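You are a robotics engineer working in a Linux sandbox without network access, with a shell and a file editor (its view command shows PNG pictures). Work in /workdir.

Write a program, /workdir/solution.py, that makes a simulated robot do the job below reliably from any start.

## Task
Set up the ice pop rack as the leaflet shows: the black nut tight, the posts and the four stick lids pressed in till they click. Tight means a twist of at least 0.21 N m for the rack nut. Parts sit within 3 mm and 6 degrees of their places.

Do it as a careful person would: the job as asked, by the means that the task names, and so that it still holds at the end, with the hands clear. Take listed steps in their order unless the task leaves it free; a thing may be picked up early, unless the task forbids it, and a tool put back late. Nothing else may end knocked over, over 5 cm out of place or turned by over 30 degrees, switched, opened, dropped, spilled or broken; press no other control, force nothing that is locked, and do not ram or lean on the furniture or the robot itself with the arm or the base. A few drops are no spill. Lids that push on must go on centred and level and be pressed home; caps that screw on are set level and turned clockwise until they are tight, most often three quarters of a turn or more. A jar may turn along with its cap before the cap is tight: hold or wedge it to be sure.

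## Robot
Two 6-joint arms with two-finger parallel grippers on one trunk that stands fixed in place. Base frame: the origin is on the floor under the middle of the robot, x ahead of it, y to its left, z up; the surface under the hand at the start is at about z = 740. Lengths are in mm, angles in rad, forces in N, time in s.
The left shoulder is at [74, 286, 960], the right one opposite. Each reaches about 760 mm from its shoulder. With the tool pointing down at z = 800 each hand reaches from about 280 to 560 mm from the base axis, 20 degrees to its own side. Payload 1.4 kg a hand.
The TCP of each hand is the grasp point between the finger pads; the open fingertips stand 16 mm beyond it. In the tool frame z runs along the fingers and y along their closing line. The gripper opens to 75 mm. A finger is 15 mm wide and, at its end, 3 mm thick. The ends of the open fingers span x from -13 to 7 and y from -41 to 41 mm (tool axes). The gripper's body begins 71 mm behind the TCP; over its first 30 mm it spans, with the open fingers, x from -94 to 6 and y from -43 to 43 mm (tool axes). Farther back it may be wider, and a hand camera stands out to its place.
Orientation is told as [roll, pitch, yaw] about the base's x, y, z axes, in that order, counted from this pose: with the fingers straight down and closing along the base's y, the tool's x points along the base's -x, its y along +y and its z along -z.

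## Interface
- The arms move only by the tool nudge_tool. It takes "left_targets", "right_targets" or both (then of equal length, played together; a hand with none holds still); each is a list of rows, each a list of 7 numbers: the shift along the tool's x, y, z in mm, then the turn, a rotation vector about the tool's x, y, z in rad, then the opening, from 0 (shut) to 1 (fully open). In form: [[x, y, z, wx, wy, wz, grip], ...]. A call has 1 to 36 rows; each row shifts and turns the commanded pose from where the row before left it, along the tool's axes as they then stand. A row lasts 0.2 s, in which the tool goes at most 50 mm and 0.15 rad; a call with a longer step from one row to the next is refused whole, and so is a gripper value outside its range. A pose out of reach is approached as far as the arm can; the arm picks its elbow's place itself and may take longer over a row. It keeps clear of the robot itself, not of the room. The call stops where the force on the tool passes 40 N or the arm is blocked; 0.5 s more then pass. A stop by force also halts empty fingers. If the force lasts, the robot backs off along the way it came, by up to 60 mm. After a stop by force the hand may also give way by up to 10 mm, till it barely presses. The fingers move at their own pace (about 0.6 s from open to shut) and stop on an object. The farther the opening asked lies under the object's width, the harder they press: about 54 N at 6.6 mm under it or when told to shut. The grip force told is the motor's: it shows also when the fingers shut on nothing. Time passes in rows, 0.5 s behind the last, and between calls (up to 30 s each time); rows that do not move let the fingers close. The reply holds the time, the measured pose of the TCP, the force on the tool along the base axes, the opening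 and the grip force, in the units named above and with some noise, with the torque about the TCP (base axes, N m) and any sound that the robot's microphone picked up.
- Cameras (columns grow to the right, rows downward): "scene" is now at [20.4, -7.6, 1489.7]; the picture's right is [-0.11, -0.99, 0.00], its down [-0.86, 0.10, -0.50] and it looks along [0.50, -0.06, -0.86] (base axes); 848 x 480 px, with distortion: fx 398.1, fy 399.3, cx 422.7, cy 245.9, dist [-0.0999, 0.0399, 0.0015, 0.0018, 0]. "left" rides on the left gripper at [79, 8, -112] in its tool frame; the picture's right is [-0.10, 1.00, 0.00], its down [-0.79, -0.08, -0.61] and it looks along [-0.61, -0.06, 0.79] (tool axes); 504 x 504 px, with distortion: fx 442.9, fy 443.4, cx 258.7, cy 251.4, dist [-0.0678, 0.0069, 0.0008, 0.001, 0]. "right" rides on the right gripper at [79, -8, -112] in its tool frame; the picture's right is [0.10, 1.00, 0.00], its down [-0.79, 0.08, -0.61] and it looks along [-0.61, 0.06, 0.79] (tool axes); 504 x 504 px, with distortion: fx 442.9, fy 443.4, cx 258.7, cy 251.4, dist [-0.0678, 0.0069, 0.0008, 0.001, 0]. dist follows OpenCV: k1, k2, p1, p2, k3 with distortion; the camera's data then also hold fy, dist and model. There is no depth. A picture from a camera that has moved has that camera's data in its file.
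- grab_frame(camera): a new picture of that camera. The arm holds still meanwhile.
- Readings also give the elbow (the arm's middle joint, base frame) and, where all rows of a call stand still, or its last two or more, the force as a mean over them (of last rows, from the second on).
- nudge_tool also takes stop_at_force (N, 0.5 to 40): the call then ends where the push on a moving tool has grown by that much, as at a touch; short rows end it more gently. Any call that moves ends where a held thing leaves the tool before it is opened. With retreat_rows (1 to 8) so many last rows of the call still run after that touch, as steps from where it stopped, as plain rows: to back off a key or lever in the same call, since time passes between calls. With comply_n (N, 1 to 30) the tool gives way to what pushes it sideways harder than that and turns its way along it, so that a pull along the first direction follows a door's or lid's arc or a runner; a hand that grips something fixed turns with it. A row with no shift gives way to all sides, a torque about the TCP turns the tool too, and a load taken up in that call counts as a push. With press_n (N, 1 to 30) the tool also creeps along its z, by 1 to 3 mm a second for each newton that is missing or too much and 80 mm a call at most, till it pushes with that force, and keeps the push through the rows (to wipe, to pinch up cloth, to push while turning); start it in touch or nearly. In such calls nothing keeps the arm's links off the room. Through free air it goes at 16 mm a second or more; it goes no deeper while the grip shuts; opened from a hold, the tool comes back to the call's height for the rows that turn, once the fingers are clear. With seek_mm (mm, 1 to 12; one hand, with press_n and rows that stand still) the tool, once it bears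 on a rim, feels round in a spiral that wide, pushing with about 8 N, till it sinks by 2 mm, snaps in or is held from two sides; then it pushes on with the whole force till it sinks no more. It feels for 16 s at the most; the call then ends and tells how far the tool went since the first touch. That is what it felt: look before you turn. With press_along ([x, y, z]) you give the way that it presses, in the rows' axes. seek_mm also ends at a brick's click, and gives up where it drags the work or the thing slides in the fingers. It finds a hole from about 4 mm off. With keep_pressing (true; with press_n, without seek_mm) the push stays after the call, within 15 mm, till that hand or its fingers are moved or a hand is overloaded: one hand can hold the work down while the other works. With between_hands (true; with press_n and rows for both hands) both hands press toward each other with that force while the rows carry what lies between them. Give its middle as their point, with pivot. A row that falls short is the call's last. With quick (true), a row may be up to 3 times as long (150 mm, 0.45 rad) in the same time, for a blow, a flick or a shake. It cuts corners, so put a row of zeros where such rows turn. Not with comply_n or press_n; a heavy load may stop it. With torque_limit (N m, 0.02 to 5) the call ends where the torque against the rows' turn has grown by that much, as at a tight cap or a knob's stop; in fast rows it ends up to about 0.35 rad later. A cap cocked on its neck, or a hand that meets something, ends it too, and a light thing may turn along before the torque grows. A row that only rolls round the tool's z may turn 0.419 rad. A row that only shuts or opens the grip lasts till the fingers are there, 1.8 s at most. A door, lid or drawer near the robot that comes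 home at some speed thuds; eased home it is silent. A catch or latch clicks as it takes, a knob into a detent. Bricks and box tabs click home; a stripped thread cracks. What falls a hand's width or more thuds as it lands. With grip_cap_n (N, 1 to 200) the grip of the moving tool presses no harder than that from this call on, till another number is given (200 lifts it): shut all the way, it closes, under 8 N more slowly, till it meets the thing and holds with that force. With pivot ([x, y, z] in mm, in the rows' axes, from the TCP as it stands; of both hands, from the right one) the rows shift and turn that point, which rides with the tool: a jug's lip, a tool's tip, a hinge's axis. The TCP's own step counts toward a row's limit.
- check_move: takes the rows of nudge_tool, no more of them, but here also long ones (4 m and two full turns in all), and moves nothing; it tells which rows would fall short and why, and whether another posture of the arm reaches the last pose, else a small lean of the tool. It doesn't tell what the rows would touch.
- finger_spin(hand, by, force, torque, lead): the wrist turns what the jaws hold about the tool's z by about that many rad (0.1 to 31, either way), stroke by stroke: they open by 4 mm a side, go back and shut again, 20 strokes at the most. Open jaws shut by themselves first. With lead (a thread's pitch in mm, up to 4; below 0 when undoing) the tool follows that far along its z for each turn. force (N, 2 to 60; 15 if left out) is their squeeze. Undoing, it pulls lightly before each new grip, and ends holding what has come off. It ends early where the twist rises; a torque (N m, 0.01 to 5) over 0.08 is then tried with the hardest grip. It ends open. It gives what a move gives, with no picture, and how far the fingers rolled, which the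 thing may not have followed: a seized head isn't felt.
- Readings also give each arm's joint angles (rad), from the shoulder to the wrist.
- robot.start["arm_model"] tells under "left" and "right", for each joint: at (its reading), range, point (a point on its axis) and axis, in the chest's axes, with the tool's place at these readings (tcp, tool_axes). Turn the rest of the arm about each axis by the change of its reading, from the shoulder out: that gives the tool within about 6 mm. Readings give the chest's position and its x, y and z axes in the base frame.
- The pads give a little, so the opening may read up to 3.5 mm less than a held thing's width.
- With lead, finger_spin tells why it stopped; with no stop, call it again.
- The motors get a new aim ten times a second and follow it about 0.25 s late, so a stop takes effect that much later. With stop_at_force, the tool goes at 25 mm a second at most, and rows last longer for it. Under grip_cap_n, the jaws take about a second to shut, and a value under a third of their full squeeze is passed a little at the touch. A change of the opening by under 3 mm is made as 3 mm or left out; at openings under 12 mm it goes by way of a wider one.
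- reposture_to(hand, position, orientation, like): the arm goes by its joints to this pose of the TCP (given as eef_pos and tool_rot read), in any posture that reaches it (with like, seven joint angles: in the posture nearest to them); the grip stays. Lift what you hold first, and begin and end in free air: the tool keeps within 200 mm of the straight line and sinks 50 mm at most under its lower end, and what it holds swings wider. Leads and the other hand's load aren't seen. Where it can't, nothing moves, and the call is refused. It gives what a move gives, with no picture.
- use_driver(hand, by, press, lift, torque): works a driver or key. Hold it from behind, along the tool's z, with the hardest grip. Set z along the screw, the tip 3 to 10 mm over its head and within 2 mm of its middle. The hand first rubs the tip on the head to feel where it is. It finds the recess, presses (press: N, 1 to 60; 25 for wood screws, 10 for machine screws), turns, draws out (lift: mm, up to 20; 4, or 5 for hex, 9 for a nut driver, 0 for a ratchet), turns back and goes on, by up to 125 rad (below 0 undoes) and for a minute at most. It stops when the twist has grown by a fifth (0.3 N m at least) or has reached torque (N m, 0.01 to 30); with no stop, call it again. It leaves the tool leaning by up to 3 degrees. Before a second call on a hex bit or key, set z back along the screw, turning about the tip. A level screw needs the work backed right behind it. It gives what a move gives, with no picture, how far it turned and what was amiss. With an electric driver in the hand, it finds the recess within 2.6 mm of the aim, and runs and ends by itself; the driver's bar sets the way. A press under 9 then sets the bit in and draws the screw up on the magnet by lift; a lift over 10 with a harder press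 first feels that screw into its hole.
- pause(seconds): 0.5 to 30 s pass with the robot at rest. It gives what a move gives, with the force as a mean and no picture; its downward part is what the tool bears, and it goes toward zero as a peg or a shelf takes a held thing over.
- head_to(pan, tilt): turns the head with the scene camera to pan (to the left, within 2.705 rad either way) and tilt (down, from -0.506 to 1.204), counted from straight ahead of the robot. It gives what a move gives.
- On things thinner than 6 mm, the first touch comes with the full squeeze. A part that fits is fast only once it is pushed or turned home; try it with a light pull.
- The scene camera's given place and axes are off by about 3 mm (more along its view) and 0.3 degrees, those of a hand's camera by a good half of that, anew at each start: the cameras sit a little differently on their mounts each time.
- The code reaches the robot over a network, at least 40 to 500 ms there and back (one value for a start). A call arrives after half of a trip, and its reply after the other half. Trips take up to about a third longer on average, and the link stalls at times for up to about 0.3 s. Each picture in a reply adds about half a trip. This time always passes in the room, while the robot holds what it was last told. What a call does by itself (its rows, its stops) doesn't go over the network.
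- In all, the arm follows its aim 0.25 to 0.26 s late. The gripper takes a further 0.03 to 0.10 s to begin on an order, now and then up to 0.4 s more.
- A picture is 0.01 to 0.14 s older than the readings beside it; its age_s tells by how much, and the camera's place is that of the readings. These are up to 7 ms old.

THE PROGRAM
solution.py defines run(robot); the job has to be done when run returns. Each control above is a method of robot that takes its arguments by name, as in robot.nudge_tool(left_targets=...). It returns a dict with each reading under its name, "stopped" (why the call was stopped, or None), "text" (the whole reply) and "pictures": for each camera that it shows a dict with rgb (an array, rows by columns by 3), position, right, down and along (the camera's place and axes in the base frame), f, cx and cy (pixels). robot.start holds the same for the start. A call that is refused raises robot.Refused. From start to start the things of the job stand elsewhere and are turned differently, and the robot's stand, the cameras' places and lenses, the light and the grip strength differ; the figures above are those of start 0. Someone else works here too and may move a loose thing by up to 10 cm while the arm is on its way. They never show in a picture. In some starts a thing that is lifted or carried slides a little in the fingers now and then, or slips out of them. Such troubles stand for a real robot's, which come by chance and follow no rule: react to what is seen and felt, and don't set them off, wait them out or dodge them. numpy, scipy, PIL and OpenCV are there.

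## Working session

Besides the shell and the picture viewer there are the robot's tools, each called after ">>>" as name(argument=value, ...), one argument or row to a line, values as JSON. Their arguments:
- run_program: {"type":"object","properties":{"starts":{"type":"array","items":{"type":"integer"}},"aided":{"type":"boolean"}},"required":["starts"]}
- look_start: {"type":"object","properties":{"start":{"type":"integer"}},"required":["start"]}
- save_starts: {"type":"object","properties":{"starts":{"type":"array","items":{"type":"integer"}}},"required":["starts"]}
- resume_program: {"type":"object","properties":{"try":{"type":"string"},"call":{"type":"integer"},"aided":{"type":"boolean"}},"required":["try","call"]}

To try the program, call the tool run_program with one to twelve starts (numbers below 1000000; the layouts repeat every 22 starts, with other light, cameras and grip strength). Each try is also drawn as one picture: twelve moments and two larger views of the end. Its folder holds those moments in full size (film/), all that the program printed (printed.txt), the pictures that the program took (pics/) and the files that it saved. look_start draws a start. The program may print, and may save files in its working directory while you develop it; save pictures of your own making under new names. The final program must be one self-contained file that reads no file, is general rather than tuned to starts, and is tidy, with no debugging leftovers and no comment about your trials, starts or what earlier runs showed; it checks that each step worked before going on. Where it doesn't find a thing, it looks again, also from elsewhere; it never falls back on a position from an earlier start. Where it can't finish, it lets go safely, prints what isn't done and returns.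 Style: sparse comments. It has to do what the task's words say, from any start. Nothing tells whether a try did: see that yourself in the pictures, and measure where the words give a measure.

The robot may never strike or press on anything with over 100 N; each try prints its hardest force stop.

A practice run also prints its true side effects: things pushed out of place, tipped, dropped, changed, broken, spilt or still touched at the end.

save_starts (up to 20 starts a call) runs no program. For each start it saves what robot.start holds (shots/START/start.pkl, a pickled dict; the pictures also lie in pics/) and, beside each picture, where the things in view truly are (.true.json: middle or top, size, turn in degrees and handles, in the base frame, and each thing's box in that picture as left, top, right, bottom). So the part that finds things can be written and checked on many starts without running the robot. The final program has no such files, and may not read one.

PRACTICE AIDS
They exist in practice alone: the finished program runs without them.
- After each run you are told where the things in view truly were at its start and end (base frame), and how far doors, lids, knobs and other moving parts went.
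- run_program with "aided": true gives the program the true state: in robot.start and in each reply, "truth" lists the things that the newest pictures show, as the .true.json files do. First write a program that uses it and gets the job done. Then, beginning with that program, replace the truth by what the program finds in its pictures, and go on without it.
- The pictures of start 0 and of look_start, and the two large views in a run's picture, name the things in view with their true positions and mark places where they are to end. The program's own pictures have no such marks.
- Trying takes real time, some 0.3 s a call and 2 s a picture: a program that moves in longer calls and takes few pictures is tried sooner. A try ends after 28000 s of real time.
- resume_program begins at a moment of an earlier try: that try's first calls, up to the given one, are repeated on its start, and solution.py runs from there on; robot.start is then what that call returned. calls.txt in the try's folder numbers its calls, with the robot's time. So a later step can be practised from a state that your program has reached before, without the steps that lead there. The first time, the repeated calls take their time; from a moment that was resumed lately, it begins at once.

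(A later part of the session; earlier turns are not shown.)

```bash
cd /workdir; wc -l src/*.py; ls dev runs
```

```text
  178 src/a_geometry.py
  208 src/b_shapes.py
  188 src/c_arm.py
  106 src/d_space.py
  259 src/e_view.py
  362 src/f_world.py
  258 src/g_plan.py
  450 src/h_job.py
 2009 total
dev:
a.png
armfit.py
b.png
ba.py
ba2.py
build.sh
c1.py
c2.py
cal2.py
cal3.py
cal4.py
cal5.py
caldata.pkl
calfix.py
edges0.pkl
edges10.pkl
exp1.py
exp2.py
exp3.py
exp4.py
exp5.py
exp6.py
g1.py
g2.py
geo.py
h.py
held.py
kin.py
kin0.py
m1.py
m2.py
mk.sh
mont.py
mot0.py
o0.txt
o1.txt
p1.py
p2.py
p3.py
p4.py
par.sh
px0.pkl
px10.pkl
q1.py
q2.py
q3.py
sh1.py
sh2.py
sh3.py
sv.py
t.py
tail.py
truth.py
v1.py
v10.py
v2.py
v3.py
v4.py
v5.py
v6.py
v7.py
v8.py
v9.py
vis0.py
w0.pkl
w1.pkl
w10.pkl
w11.pkl
w12.pkl
w13.pkl
w14.pkl
w15.pkl
w16.pkl
w17.pkl
w18.pkl
w19.pkl
w2.pkl
w3.pkl
w4.pkl
w5.pkl
w6.pkl
w7.pkl
w8.pkl
w9.pkl
x5.py
x_look.py

runs:
002_start1
003_start0
004_start0
005_start0
006_start0
006_start1
007_start0
008_start0
009_start0
009_start1
010_start0
010_start1
010_start10
010_start11
010_start2
010_start3
010_start4
010_start5
010_start6
010_start7
010_start8
010_start9
011_start12
011_start13
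011_start14
011_start15
011_start16
011_start17
011_start18
011_start19
012_start0
012_start1
012_start2
012_start3
013_start0
013_start1
013_start2
013_start3
```

```bash
cd /workdir; cat src/a_geometry.py src/b_shapes.py src/c_arm.py
```

```text
"""Sets up the ice pop rack: posts, plate, nut, molds and lids, in the leaflet's order.

The hand cameras find the parts by fitting their shapes to edges; the same fits calibrate the arms.
Lengths are in mm, angles in rad, poses are 4 x 4 matrices.
"""

import heapq
from collections import namedtuple
from functools import cache, cached_property

import cv2
import numpy as np
from scipy.linalg import block_diag
from scipy.spatial.transform import Rotation

TABLE = 740.0
DOWN = np.diag([-1.0, 1.0, -1.0, 1.0])
X, Y, Z = range(3)
rad = np.radians
norm = np.linalg.norm


class Setback(Exception):
    """A step did not work and has to be planned again."""


# ---------------------------------------------------------------- poses


def identity(shape):
    return np.broadcast_to(np.eye(4), shape + (4, 4)).copy()


def spin(axis, angle):
    m = identity(np.shape(angle))
    i, j = (axis + 1) % 3, (axis + 2) % 3
    m[..., i, i] = m[..., j, j] = np.cos(angle)
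    m[..., j, i] = np.sin(angle)
    m[..., i, j] = -m[..., j, i]
    return m


def shift(x=0.0, y=0.0, z=0.0):
    m = identity(np.broadcast(x, y, z).shape)
    m[..., X, 3], m[..., Y, 3], m[..., Z, 3] = x, y, z
    return m


def inv(m):
    out = identity(m.shape[:-2])
    out[..., :3, :3] = np.swapaxes(m[..., :3, :3], -1, -2)
    out[..., :3, 3:] = -out[..., :3, :3] @ m[..., :3, 3:]
    return out


def apply(m, points):
    if np.ndim(points) == 1:
        return m[..., :3, :3] @ points + m[..., :3, 3]
    return points @ np.swapaxes(m[..., :3, :3], -1, -2) + m[..., None, :3, 3]


def twist(v):
    """The pose with shift v[:3] and rotation vector v[3:]."""
    v = np.array(v, float)
    m = identity(v.shape[:-1])
    m[..., :3, :3] = Rotation.from_rotvec(v[..., 3:]).as_matrix()
    m[..., :3, 3] = v[..., :3]
    return m


def untwist(m):
    return np.concatenate([m[..., :3, 3], Rotation.from_matrix(m[..., :3, :3]).as_rotvec()], -1)


def apart(a, b):
    """Distance and angle between two poses."""
    v = untwist(inv(a) @ b)
    return norm(v[..., :3], axis=-1), norm(v[..., 3:], axis=-1)


def about(point, m):
    return shift(*point) @ m @ shift(*-np.asarray(point))


def unit(v):
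    return v / (norm(v, axis=-1, keepdims=True) + 1e-9)


def align(a, b):
    """The least turn that takes the direction a to b."""
    axis = np.cross(a, b)
    return twist([0, 0, 0, *unit(axis) * np.arctan2(norm(axis), np.dot(a, b))])


def heading(m):
    return np.arctan2(m[Y, X], m[X, X])


def lean(m):
    return np.arccos(np.clip(m[..., Z, Z], -1, 1))


def lattice(*axes):
    return [a.ravel() for a in np.meshgrid(*axes, indexing="ij")]


# ---------------------------------------------------------------- arm kinematics

UPPER_ARM, FOREARM, ELBOW_BEND, WRIST_DROP = 264.0, np.hypot(245, 60), np.arctan2(60, 245), 74.0
WRIST = np.array([-44.0, 0.0, -166.3])
JOINT_AXES = (Z, Y, Y, Y, X, Z)
LOW = np.array([-2.2, -1.2, ELBOW_BEND + 0.12, -1.535, 0.035, -2.059])
HIGH = np.array([1.9, 2.059, 2.9, 1.535, 3.106, 2.059])


def shoulder(side):
    return np.array([60.0, 300.0 * side, 960.0])


def chain(side, q):
    """The frames of the six joints and of the tool."""
    q = np.moveaxis(q, -1, 0)
    links = (
        spin(Z, -side * q[0]),
        shift(x=20) @ spin(Y, q[1]),
        shift(z=UPPER_ARM) @ spin(Y, q[2] - np.pi / 2),
        shift(245, 0, 60) @ spin(Y, q[3] - np.pi / 2),
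        shift(z=-WRIST_DROP) @ spin(X, side * (q[4] - np.pi / 2)),
        spin(Z, side * q[5]),
        DOWN @ shift(*-WRIST),
    )
    frames = [shift(*shoulder(side))]
    for link in links:
        frames.append(frames[-1] @ link)
    return np.stack(frames[1:], -3)


def joint_lines(side, frames):
    signs = (-side, 1, 1, 1, side, side)
    axes = np.stack([signs[j] * frames[..., j, :3, a] for j, a in enumerate(JOINT_AXES)], -2)
    return frames[..., :6, :3, 3], axes


def solve(side, pose):
    """Joint angles for tool poses; a pose out of reach gets an elbow angle under its range."""
    w = apply(pose, WRIST) - shoulder(side)
    azimuth = np.arctan2(w[..., Y], w[..., X])
    m = spin(Z, -azimuth) @ pose @ DOWN
    pitch = np.arctan2(m[..., 0, 2], m[..., 2, 2])
    roll = np.arcsin(np.clip(-m[..., 1, 2], -1, 1))
    yaw = np.arctan2(m[..., 1, 0], m[..., 1, 1])
    x = np.hypot(w[..., X], w[..., Y]) - 20 + WRIST_DROP * np.sin(pitch)
    z = w[..., Z] + WRIST_DROP * np.cos(pitch)
    cosine = (x * x + z * z - UPPER_ARM**2 - FOREARM**2) / (2 * UPPER_ARM * FOREARM)
    elbow = np.arccos(np.clip(cosine, -1, 1))
    q2 = np.arctan2(x, z) - np.arctan2(FOREARM * np.sin(elbow), UPPER_ARM + FOREARM * np.cos(elbow))
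    q3 = elbow + ELBOW_BEND - (cosine > 1)
    q4 = (pitch - q2 - q3) % (2 * np.pi) - np.pi
    return np.stack([-side * azimuth, q2, q3, q4, np.pi / 2 + side * roll, side * yaw], -1)


def slack(q):
    return np.minimum(q - LOW, HIGH - q).min(-1)


def gravity_torques(side, q):
    """What the links' weight puts on the joints, in N m."""
    frames = chain(side, q)
    p, axes = joint_lines(side, frames)
    hand = apply(frames[..., 6, :, :], np.array([-35.0, 0, -100]))
    centres = [(p[..., j, :] + p[..., j + 1, :]) / 2 for j in (1, 2, 3)] + [p[..., 4, :], hand]
    torques = np.zeros(np.shape(q))
    for j, (centre, mass) in enumerate(zip(centres, (1.2, 1.0, 0.45, 0.4, 0.8)), 2):
        moment = np.cross(centre[..., None, :] - p, [0, 0, -0.00981 * mass])
        torques[..., :j] += (moment * axes).sum(-1)[..., :j]
    return torques


# ---------------------------------------------------------------- shapes

RING = 24

# A prism or cone along z; a section is a radius or (half length, half width, corner radius).
Block = namedtuple("Block", "z0 z1 section top x y hole", defaults=(None, 0.0, 0.0, False))


def half_sizes(section):
    return np.array((section,) * 3 if np.isscalar(section) else section, float)


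def ring(section):
    a, b, r = half_sizes(section)
    n = RING // 4
    if a == b == r:
        t, a, b, r = (np.arange(n) + 0.5) / n * np.pi / 2, *[r * 1.005] * 3
    else:
        t = np.linspace(0, np.pi / 2, n)
    quarter = np.c_[a - r + r * np.cos(t), b - r + r * np.sin(t)]
    return np.vstack([quarter, quarter[::-1] * [-1, 1], -quarter, quarter[::-1] * [1, -1]])


def moved(blocks, x, z):
    return [b._replace(z0=b.z0 + z, z1=b.z1 + z, x=b.x + x) for b in blocks]


def hole(z0, z1, section, x=0.0, y=0.0):
    return Block(z0, z1, section, None, x, y, True)


def tube(z0, z1, outer, inner, x=0.0, y=0.0):
    return [Block(z0, z1, outer, None, x, y), hole(z0, z1, inner, x, y)]


Outline = namedtuple("Outline", "points tangents middles weights")


class Shape:
    def __init__(self, blocks, squeeze=np.eye(3)):
        self.blocks = blocks
        self.holes = np.array([b.hole for b in blocks])
        self.rings = np.array([
            [np.c_[ring(section) + (b.x, b.y), np.full(RING, z)]
             for z, section in ((b.z0, b.section), (b.z1, b.top or b.section))]
            for b in blocks
        ]) @ squeeze
        low, high = self.rings[:, 0], self.rings[:, 1]
        sides = unit(np.cross(np.roll(low + high, -1, 1) - low - high, high - low))
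        caps = np.broadcast_to([[0, 0, -1.0], [0, 0, 1.0]], (len(blocks), 2, 3))
        self.normals = np.concatenate([sides, caps], 1)
        self.offsets = np.c_[(sides * low).sum(-1), -low[:, 0, Z], high[:, 0, Z]]
        self.middles = self.rings.mean((1, 2))
        self.radii = norm(self.rings - self.middles[:, None, None], axis=-1).max((1, 2))
        self.hulls = self.rings[~self.holes].reshape(-1, 2 * RING, 3)
        self.corners = self.hulls.reshape(-1, 3)
        self.middle = (self.corners.min(0) + self.corners.max(0)) / 2
        self.radius = norm(self.corners - self.middle, axis=1).max()

    def hides(self, points, eye):
        """Which points the shape hides from the eye."""
        rays = eye - points
        to_middle = self.middles - points[:, None]
        along = np.maximum(np.einsum("nsk,nk->ns", to_middle, unit(rays)), 0)
        n, s = np.nonzero(((to_middle**2).sum(-1) - along**2 < self.radii**2) & ~self.holes)
        height = np.einsum("mfk,mk->mf", self.normals[s], points[n]) - self.offsets[s] + 0.1
        slope = np.einsum("mfk,mk->mf", self.normals[s], rays[n])
        t = -height / np.where(np.abs(slope) < 1e-9, 1e-9, slope)
        enters = np.where(slope < 0, t, 0).max(1, initial=0)
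        hidden = np.zeros(len(points), bool)
        hidden[n[enters < np.where(slope < 0, 1, t).min(1, initial=1)]] = True
        return hidden

    def clearance(self, balls):
        """Roughly how far the balls stay from each solid block."""
        solid = ~self.holes
        heights = np.einsum("sfk,...nk->...nsf", self.normals[solid], balls[..., :3]) - self.offsets[solid]
        return (heights.max(-1) - balls[..., 3:]).min(-2)

    def outline(self, eye, step):
        """Points on the edges that face the eye, step rad apart; creases weigh less than contours."""
        front = self.normals @ eye > self.offsets
        sides, caps, solid = front[:, None, :RING], front[:, RING:, None], ~self.holes[:, None, None]
        rims = np.where(solid, np.where(sides & caps, 0.4, sides | caps), 0.7 * caps)
        uprights = (sides != np.roll(sides, 1, -1)) & solid
        weights = np.concatenate([rims, uprights], 1)
        starts = np.concatenate([self.rings, self.rings[:, :1]], 1)[weights > 0]
        ends = np.concatenate([np.roll(self.rings, -1, 2), self.rings[:, 1:]], 1)[weights > 0]
        lengths = norm(unit(starts - eye) - unit(ends - eye), axis=1)
        total = np.cumsum(lengths)
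        marks = np.arange(step / 2, total[-1], step)
        e = np.searchsorted(total, marks)
        points = ends[e] + (starts - ends)[e] * ((total[e] - marks) / lengths[e])[:, None]
        block = np.nonzero(weights)[0][e]
        middles = np.where(self.holes[block, None], 2 * points - self.rings[block, 1].mean(1), self.middles[block])
        return Outline(points, unit(ends - starts)[e], middles, weights[weights > 0][e])

    @cached_property
    def slices(self):
        """The blocks cut into short pieces."""
        pieces = []
        for low, high in self.rings[~self.holes]:
            cuts = np.linspace(low, high, int((high[0, Z] - low[0, Z]) / 9) + 2)
            pieces += [np.vstack(pair) for pair in zip(cuts, cuts[1:])]
        return np.array(pieces)

    @cached_property
    def balls(self):
        """Small balls (x, y, z, radius) on the skin."""
        points = []
        for piece in self.slices.reshape(-1, RING, 3):
            for a, b in zip(piece, np.roll(piece, -1, 0)):
                points += list(np.linspace(a, b, int(norm(b - a) / 8) + 1, endpoint=False))
        points = np.array(points)
        points = points[np.unique(np.round(points / 10), axis=0, return_index=True)[1]]
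        return np.c_[points, np.full(len(points), 1.0)]


BOTH = (-1, 1)
POST_X, ROUND_X, FLAT_X = 142.0, 54.0, 103.0
BOARD, REST = 7.7, 14.0
HOLDERS = ((0.0, -80.0), (-50.0, -80.0))
TUBES = [(36.0 * s, 48.0 * t) for s in BOTH for t in BOTH]

SHAPES = {kind: Shape(blocks) for kind, blocks in {
    "base": [Block(0, BOARD, (165, 55, 14.4)), Block(BOARD, 88, 7.7), Block(88, 106, 3.9)]
    + [b for s in BOTH for b in tube(BOARD, 21, 12, 6.4, s * POST_X)],
    "plate": tube(0, 5, (156, 28, 8.7), 4.5) + [
        hole(0, 5, section, s * x) for s in BOTH
        for x, section in ((POST_X, 4.9), (ROUND_X, 16.5), (FLAT_X, (11.5, 20.3, 0.3)))],
    "plate rest": [Block(0, 5, (100, 6, 0.3))] + [Block(0, REST, (5, 28, 0.3), x=80 * s) for s in BOTH],
    "mold board": [Block(0, BOARD, (80, 125, 12.4))]
    + [b for s in BOTH for b in tube(BOARD, 29.6, 19, 15.8, 39 * s, 79.2)]
    + [b for s in BOTH for b in tube(BOARD, 29.6, (14, 23, 0.3), (10, 19, 0.3), 38 * s)]
    + [b for at in HOLDERS for b in tube(BOARD, 19.5, 9.5, 6.5, *at)],
    "lid board": [Block(0, BOARD, (75, 95, 12))] + [b for at in TUBES for b in tube(BOARD, 66, 10.9, 6.3, *at)],
    "post": [Block(0, 11, 5.9), Block(11, 78, 8.8), Block(78, 87.5, 4.4)],
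    "nut": tube(0, 5, 9, 4.2) + tube(5, 22, 14.4, 4.2),
    "round mold": [Block(0, 76, 12.5, 16.5), *tube(76, 88, 20, 14)],
    "flat mold": [Block(0, 76, (8, 16.9, 3.5), (11.4, 19.8, 3.5)), *tube(76, 88, (15, 23.7, 5.7), (8.8, 17.6, 0.6))],
    "round lid": [Block(-49.7, 1.2, 3.1), Block(1.2, 7.1, 13), Block(7.1, 10.9, 20.9), Block(10.9, 50, 7)],
    "flat lid": [Block(-49.6, 1.2, (1.5, 5, 0.6)), Block(1.2, 7.1, (7.7, 16.9, 0.6)),
                 Block(7.1, 11, (15.9, 24.8, 6.9)), Block(11, 50.2, (3, 8.9, 1))],
}.items()}

COUNTS = {"post": 2, "plate": 1, "nut": 1, "round mold": 2, "flat mold": 2, "round lid": 2, "flat lid": 2}
TINTS = {"post": "grey", "nut": "black", "round mold": "pink", "flat mold": "teal", "round lid": "yellow",
         "flat lid": "orange"}


def is_round(kind):
    return np.isscalar(SHAPES[kind].blocks[0].section)


@cache
def rests(kind):
    """The poses in which a part can rest on the plane z = 0."""
    poses = []
    for face in spin(Z, np.array([0.0] if is_round(kind) else [0, np.pi / 2])):
        corners = apply(face, SHAPES[kind].corners)
        profile = cv2.convexHull(np.float32(corners[:, [X, Z]]))[:, 0]
        for a, b in zip(profile, np.roll(profile, -1, 0)):
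            if norm(b - a) > 15 and a[0] + b[0] > -0.1:
                pose = spin(Y, np.arctan2(*(b - a)[::-1])) @ face
                poses.append(shift(z=-apply(pose, SHAPES[kind].corners)[:, Z].min()) @ pose)
    return poses


def headings(kind, rest, count):
    """The turns about the vertical that make a resting part look different."""
    turns = np.arange(count) * 2 * np.pi / count
    return turns if abs(rest[Z, Z]) < 0.99 else turns[:1 if is_round(kind) else count // 2]


# A finger from its tip back: z, x of its back edge, thickness. Its front edge is at x = 8.
FINGER = np.array([(16, -7, 3), (10, -13, 4.5), (0, -22, 7), (-20, -40, 12.5), (-38, -65, 18), (-50, -100, 22),
                   (-62, -100, 26)], float)
PAD = np.array([0.0, 0.0, 10.0])


def finger_balls():
    balls = []
    for z in (14.5, 10, 4, -3, -12, -23, -36, -51):
        back, thickness = (np.interp(-z, -FINGER[:, 0], FINGER[:, k]) for k in (1, 2))
        r = thickness / 2
        count = int((8 - back) / max(7, 2 * r)) + 2
        balls += [(x, r, z, r) for x in np.linspace(back + r, 8 - r, count)]
    return np.array(balls)


FINGER_BALLS = finger_balls()
HAND_BALLS = np.array(
    [(x, y, -74, 12) for x in (-84, -63, -42, -21, -1) for y in (-35, -12, 12, 35)]
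    + [(-44, 0, z, 31) for z in (-112, -140, -170)] + [(-80, y, -98, 15) for y in (-18, 18)]
    + [(x, 0, -122, 9) for x in (0, 20, 40, 60)] + [(88, 0, -122, 9)], float)
ARM_BALLS = ((2, (150, 0, 55), 34), (2, (200, 0, 60), 34), (3, (0, 0, 0), 42), (3, (66, 0, -WRIST_DROP), 36))


def hand_balls(width):
    finger = FINGER_BALLS + [0, width / 2, 0, 0]
    return np.vstack([finger, finger * [1, -1, 1, 1], HAND_BALLS])


def carry(pose, balls):
    points = apply(pose, balls[:, :3])
    return np.concatenate([points, np.broadcast_to(balls[:, 3:], points.shape[:-1] + (1,))], -1)


# ---------------------------------------------------------------- arms

OPEN = 75.0
PARKED = np.array([-0.9, -0.1, 1.9, 1.2, np.pi / 2, 0.0])

# How an arm truly differs from its readings: its mount, joint zeros, sag under weight, the camera's
# mount, and a remainder that holds only near the posture of the last picture.
MOUNT, ZEROS, SAG, LENS, LOCAL = slice(0, 6), slice(6, 12), slice(12, 16), slice(16, 22), slice(22, 28)
ERROR_MEAN = np.r_[0, 0, 0, 0, -0.012, 0, np.zeros(6), 0.0007, 0.002, 0.009, 0.016, 0, 0, -1, np.zeros(9)]
ERROR_SPREAD = np.r_[11, 8, 8, rad([0.4, 0.5, 0.4]), rad([0.7, 0.7, 0.7, 3.2, 3.2, 3.2]), 0.0005, 0.002, 0.005, 0.008,
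                     1.2, 1.2, 1.2, rad([0.2] * 3), 0.7, 0.7, 0.7, rad([0.16] * 3)]
JOINT_GIVE = rad([0.13, 0.13, 0.13, 3.5, 3.5, 3.5])  # per N m


def camera_pose(picture):
    u, _, v = np.linalg.svd(np.c_[picture["right"], picture["down"], picture["along"]])
    pose = shift(*picture["position"])
    pose[:3, :3] = u @ v
    return pose


def straight(a, b):
    """Closely spaced poses from a to b."""
    v = untwist(inv(a) @ b)
    return a @ twist(np.linspace(0, 1, int(max(norm(v[:3]) / 2, norm(v[3:]) / 0.006)) + 25)[:, None] * v)


def paced(poses, step):
    """Picks rows from closely spaced poses: at most step mm apart, easing in and out."""
    distance, angle = apart(poses[:-1], poses[1:])
    effort = np.r_[0, np.cumsum(np.maximum(distance, angle * 330))] / step
    if effort[-1] < 0.5:
        return poses[-1:]
    shares = np.cumsum([0.5] + [1] * int(np.ceil(max(effort[-1] - 1.4, 0))) + [0.6, 0.3])
    return poses[np.minimum(np.searchsorted(effort, effort[-1] * shares / shares[-1] - 1e-9), len(poses) - 1)]


def between(a, b, step):
    return np.linspace(a, b, int(np.abs(b - a).max() / step) + 2)


class Arm:
    def __init__(self, robot, name):
        self.robot, self.name, self.side = robot, name, 1 if name == "left" else -1
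        self.slot = np.arange(len(ERROR_MEAN)) + (name == "right") * len(ERROR_MEAN)
        self.heard, self.held, self.held_width = "", None, 0.0
        self.read(robot.start)
        self.command, self.lead, self.opening = self.pose, np.zeros(6), OPEN
        self.lens = robot.start["pictures"][name]
        self.lens_mount, self.lens_offsets = inv(self.pose) @ camera_pose(self.lens), [np.zeros(6)]
        self.error, self.anchor = ERROR_MEAN.copy(), self.q

    def read(self, reply):
        self.pose = shift(*reply[self.name + "_eef_pos"])
        self.pose[:3, :3] = Rotation.from_euler("xyz", reply[self.name + "_tool_rot"]).as_matrix() @ DOWN[:3, :3]
        self.q = solve(self.side, self.pose)
        self.force = np.array(reply[self.name + "_ft_force"], float)
        self.torque = np.array(reply[self.name + "_torque"], float)
        self.width = reply[self.name + "_grip_width"]
        self.stopped = reply.get("stopped") or ""
        self.heard += " ".join(line for line in reply.get("text", "").split("\n") if line.startswith("heard"))

    def picture(self):
        """Takes a picture; its camera's place also tells where the arm has come to rest."""
        picture = self.robot.grab_frame(camera=self.name)["pictures"][self.name]
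        camera = camera_pose(picture)
        self.lens_offsets.append(untwist(inv(self.pose @ self.lens_mount) @ camera))
        self.pose = camera @ inv(self.lens_mount @ twist(np.mean(self.lens_offsets, 0)))
        self.q = solve(self.side, self.pose)
        return picture

    def mount(self):
        return about(shoulder(self.side), twist(self.error[MOUNT]))

    def sag(self, q):
        return np.r_[0, self.error[SAG], 0] * gravity_torques(self.side, q)

    def frames(self, q):
        return self.mount() @ chain(self.side, q + self.error[ZEROS])

    def nearness(self, q):
        return np.exp(-norm(q - self.anchor) / 0.8)

    def local(self, q):
        return self.lens_mount @ twist(self.nearness(q) * self.error[LOCAL]) @ inv(self.lens_mount)

    def tool(self, q=None):
        """The true pose of the tool at the joint readings q."""
        q = self.q if q is None else q
        return self.frames(q + self.sag(q))[6] @ self.local(q)

    def eye(self):
        """The camera's pose in the tool's frame."""
        return self.lens_mount @ twist(self.error[LENS])

    def sensitivity(self, q, point):
        """How each of the errors shifts and turns a point that rides with the camera."""
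        def turning(centres, axes):
            return np.c_[np.cross(axes, point - centres), axes].T

        def floating(pose):
            return np.c_[np.r_[pose[:3, :3], np.zeros((3, 3))], turning(pose[:3, 3], pose[:3, :3].T)]

        joints, camera = turning(*joint_lines(self.side, self.frames(q))), floating(self.tool(q) @ self.eye())
        sagging = (joints * gravity_torques(self.side, q))[:, 1:5]
        return np.c_[floating(shift(*shoulder(self.side))), joints, sagging, camera, camera]

    def rough_joints(self, tools):
        return solve(self.side, inv(self.mount()) @ tools) - self.error[ZEROS]

    def joints(self, tool):
        """The joint readings at which the tool truly has this pose."""
        q = self.rough_joints(tool)
        for _ in range(2):
            q = self.rough_joints(tool @ inv(self.local(q))) - self.sag(q)
        return q

    def balls(self, q, hand):
        """Balls round the forearm and wrist, and those of hand (given in the tool's frame)."""
        frames = self.frames(q)
        parts = [carry(frames[..., k, :, :], np.array([[*at, r]])) for k, at, r in ARM_BALLS]
        camera = (88, 8 * self.side, -122, 17)
        return np.concatenate(parts + [carry(frames[..., 6, :, :], np.vstack([camera, hand]))], -2)

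    def hand(self):
        """Balls round the hand and what it holds."""
        balls = hand_balls(max(self.width, self.opening))
        return np.vstack([balls, carry(self.held.pose, self.held.shape.balls)]) if self.held else balls

    def play(self, poses, **options):
        """Commands these poses, one to a row. False if the move was stopped."""
        for first in range(0, len(poses), 36):
            goals = np.array(poses[first:first + 36])
            steps = untwist(inv(np.array([self.command, *goals[:-1]])) @ goals)
            rows = [[*step, self.opening / OPEN] for step in steps.tolist()]
            self.read(self.robot.nudge_tool(**{self.name + "_targets": rows}, **options))
            self.command = self.pose if self.stopped else goals[-1]
            if self.stopped:
                return False
        return True

    def travel(self, route):
        legs = [chain(self.side, between(a, b, 0.004))[:, 6] for a, b in zip([self.q, *route], route)]
        fading = np.linspace(1, 0, len(legs[0]))[:, None] * untwist(inv(legs[0][0]) @ self.command)
        legs[0] = legs[0] @ twist(fading)
        arrived = self.play([pose for leg in legs for pose in paced(leg, 42)])
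        self.settle()
        return arrived

    def settle(self):
        """Notes how far the command has to lead the tool in free air."""
        self.lead = solve(self.side, self.command) - self.q

    def command_for(self, tool):
        return chain(self.side, self.joints(tool) + self.lead)[6]

    def slide(self, tool, step=20, **options):
        """Leads the command straight to a true pose, whatever holds the tool back."""
        return self.play(paced(straight(self.command, self.command_for(tool)), step), **options)

    def reach(self, tool, step=20, within=8.0):
        """Goes straight to a true pose in free air, and corrects until it is about that close."""
        for _ in range(4):
            distance, angle = apart(self.tool(), tool)
            if distance + 90 * angle < within:
                break
            self.settle()
            if not self.slide(tool, step):
                raise Setback(f"the {self.name} arm was stopped: {self.stopped}")
        self.settle()
        if apart(self.tool(), tool)[0] > within + 5:
            raise Setback(f"the {self.name} arm falls short")

    def relax(self):
        """Takes back the push of a tool that is in touch."""
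        self.play(paced(straight(self.command, chain(self.side, self.q + self.lead)[6]), 8))

    def grip(self, opening, force=200):
        self.opening = float(np.clip(opening, 0, OPEN))
        self.play([self.command], grip_cap_n=force)

    def yielding(self, q, force):
        """How far the joints give when the tool pushes with this force."""
        frames = chain(self.side, q)
        points, axes = joint_lines(self.side, frames)
        return JOINT_GIVE * (np.cross(frames[..., 6:, :3, 3] - points, force) * axes).sum(-1) / 1000
```

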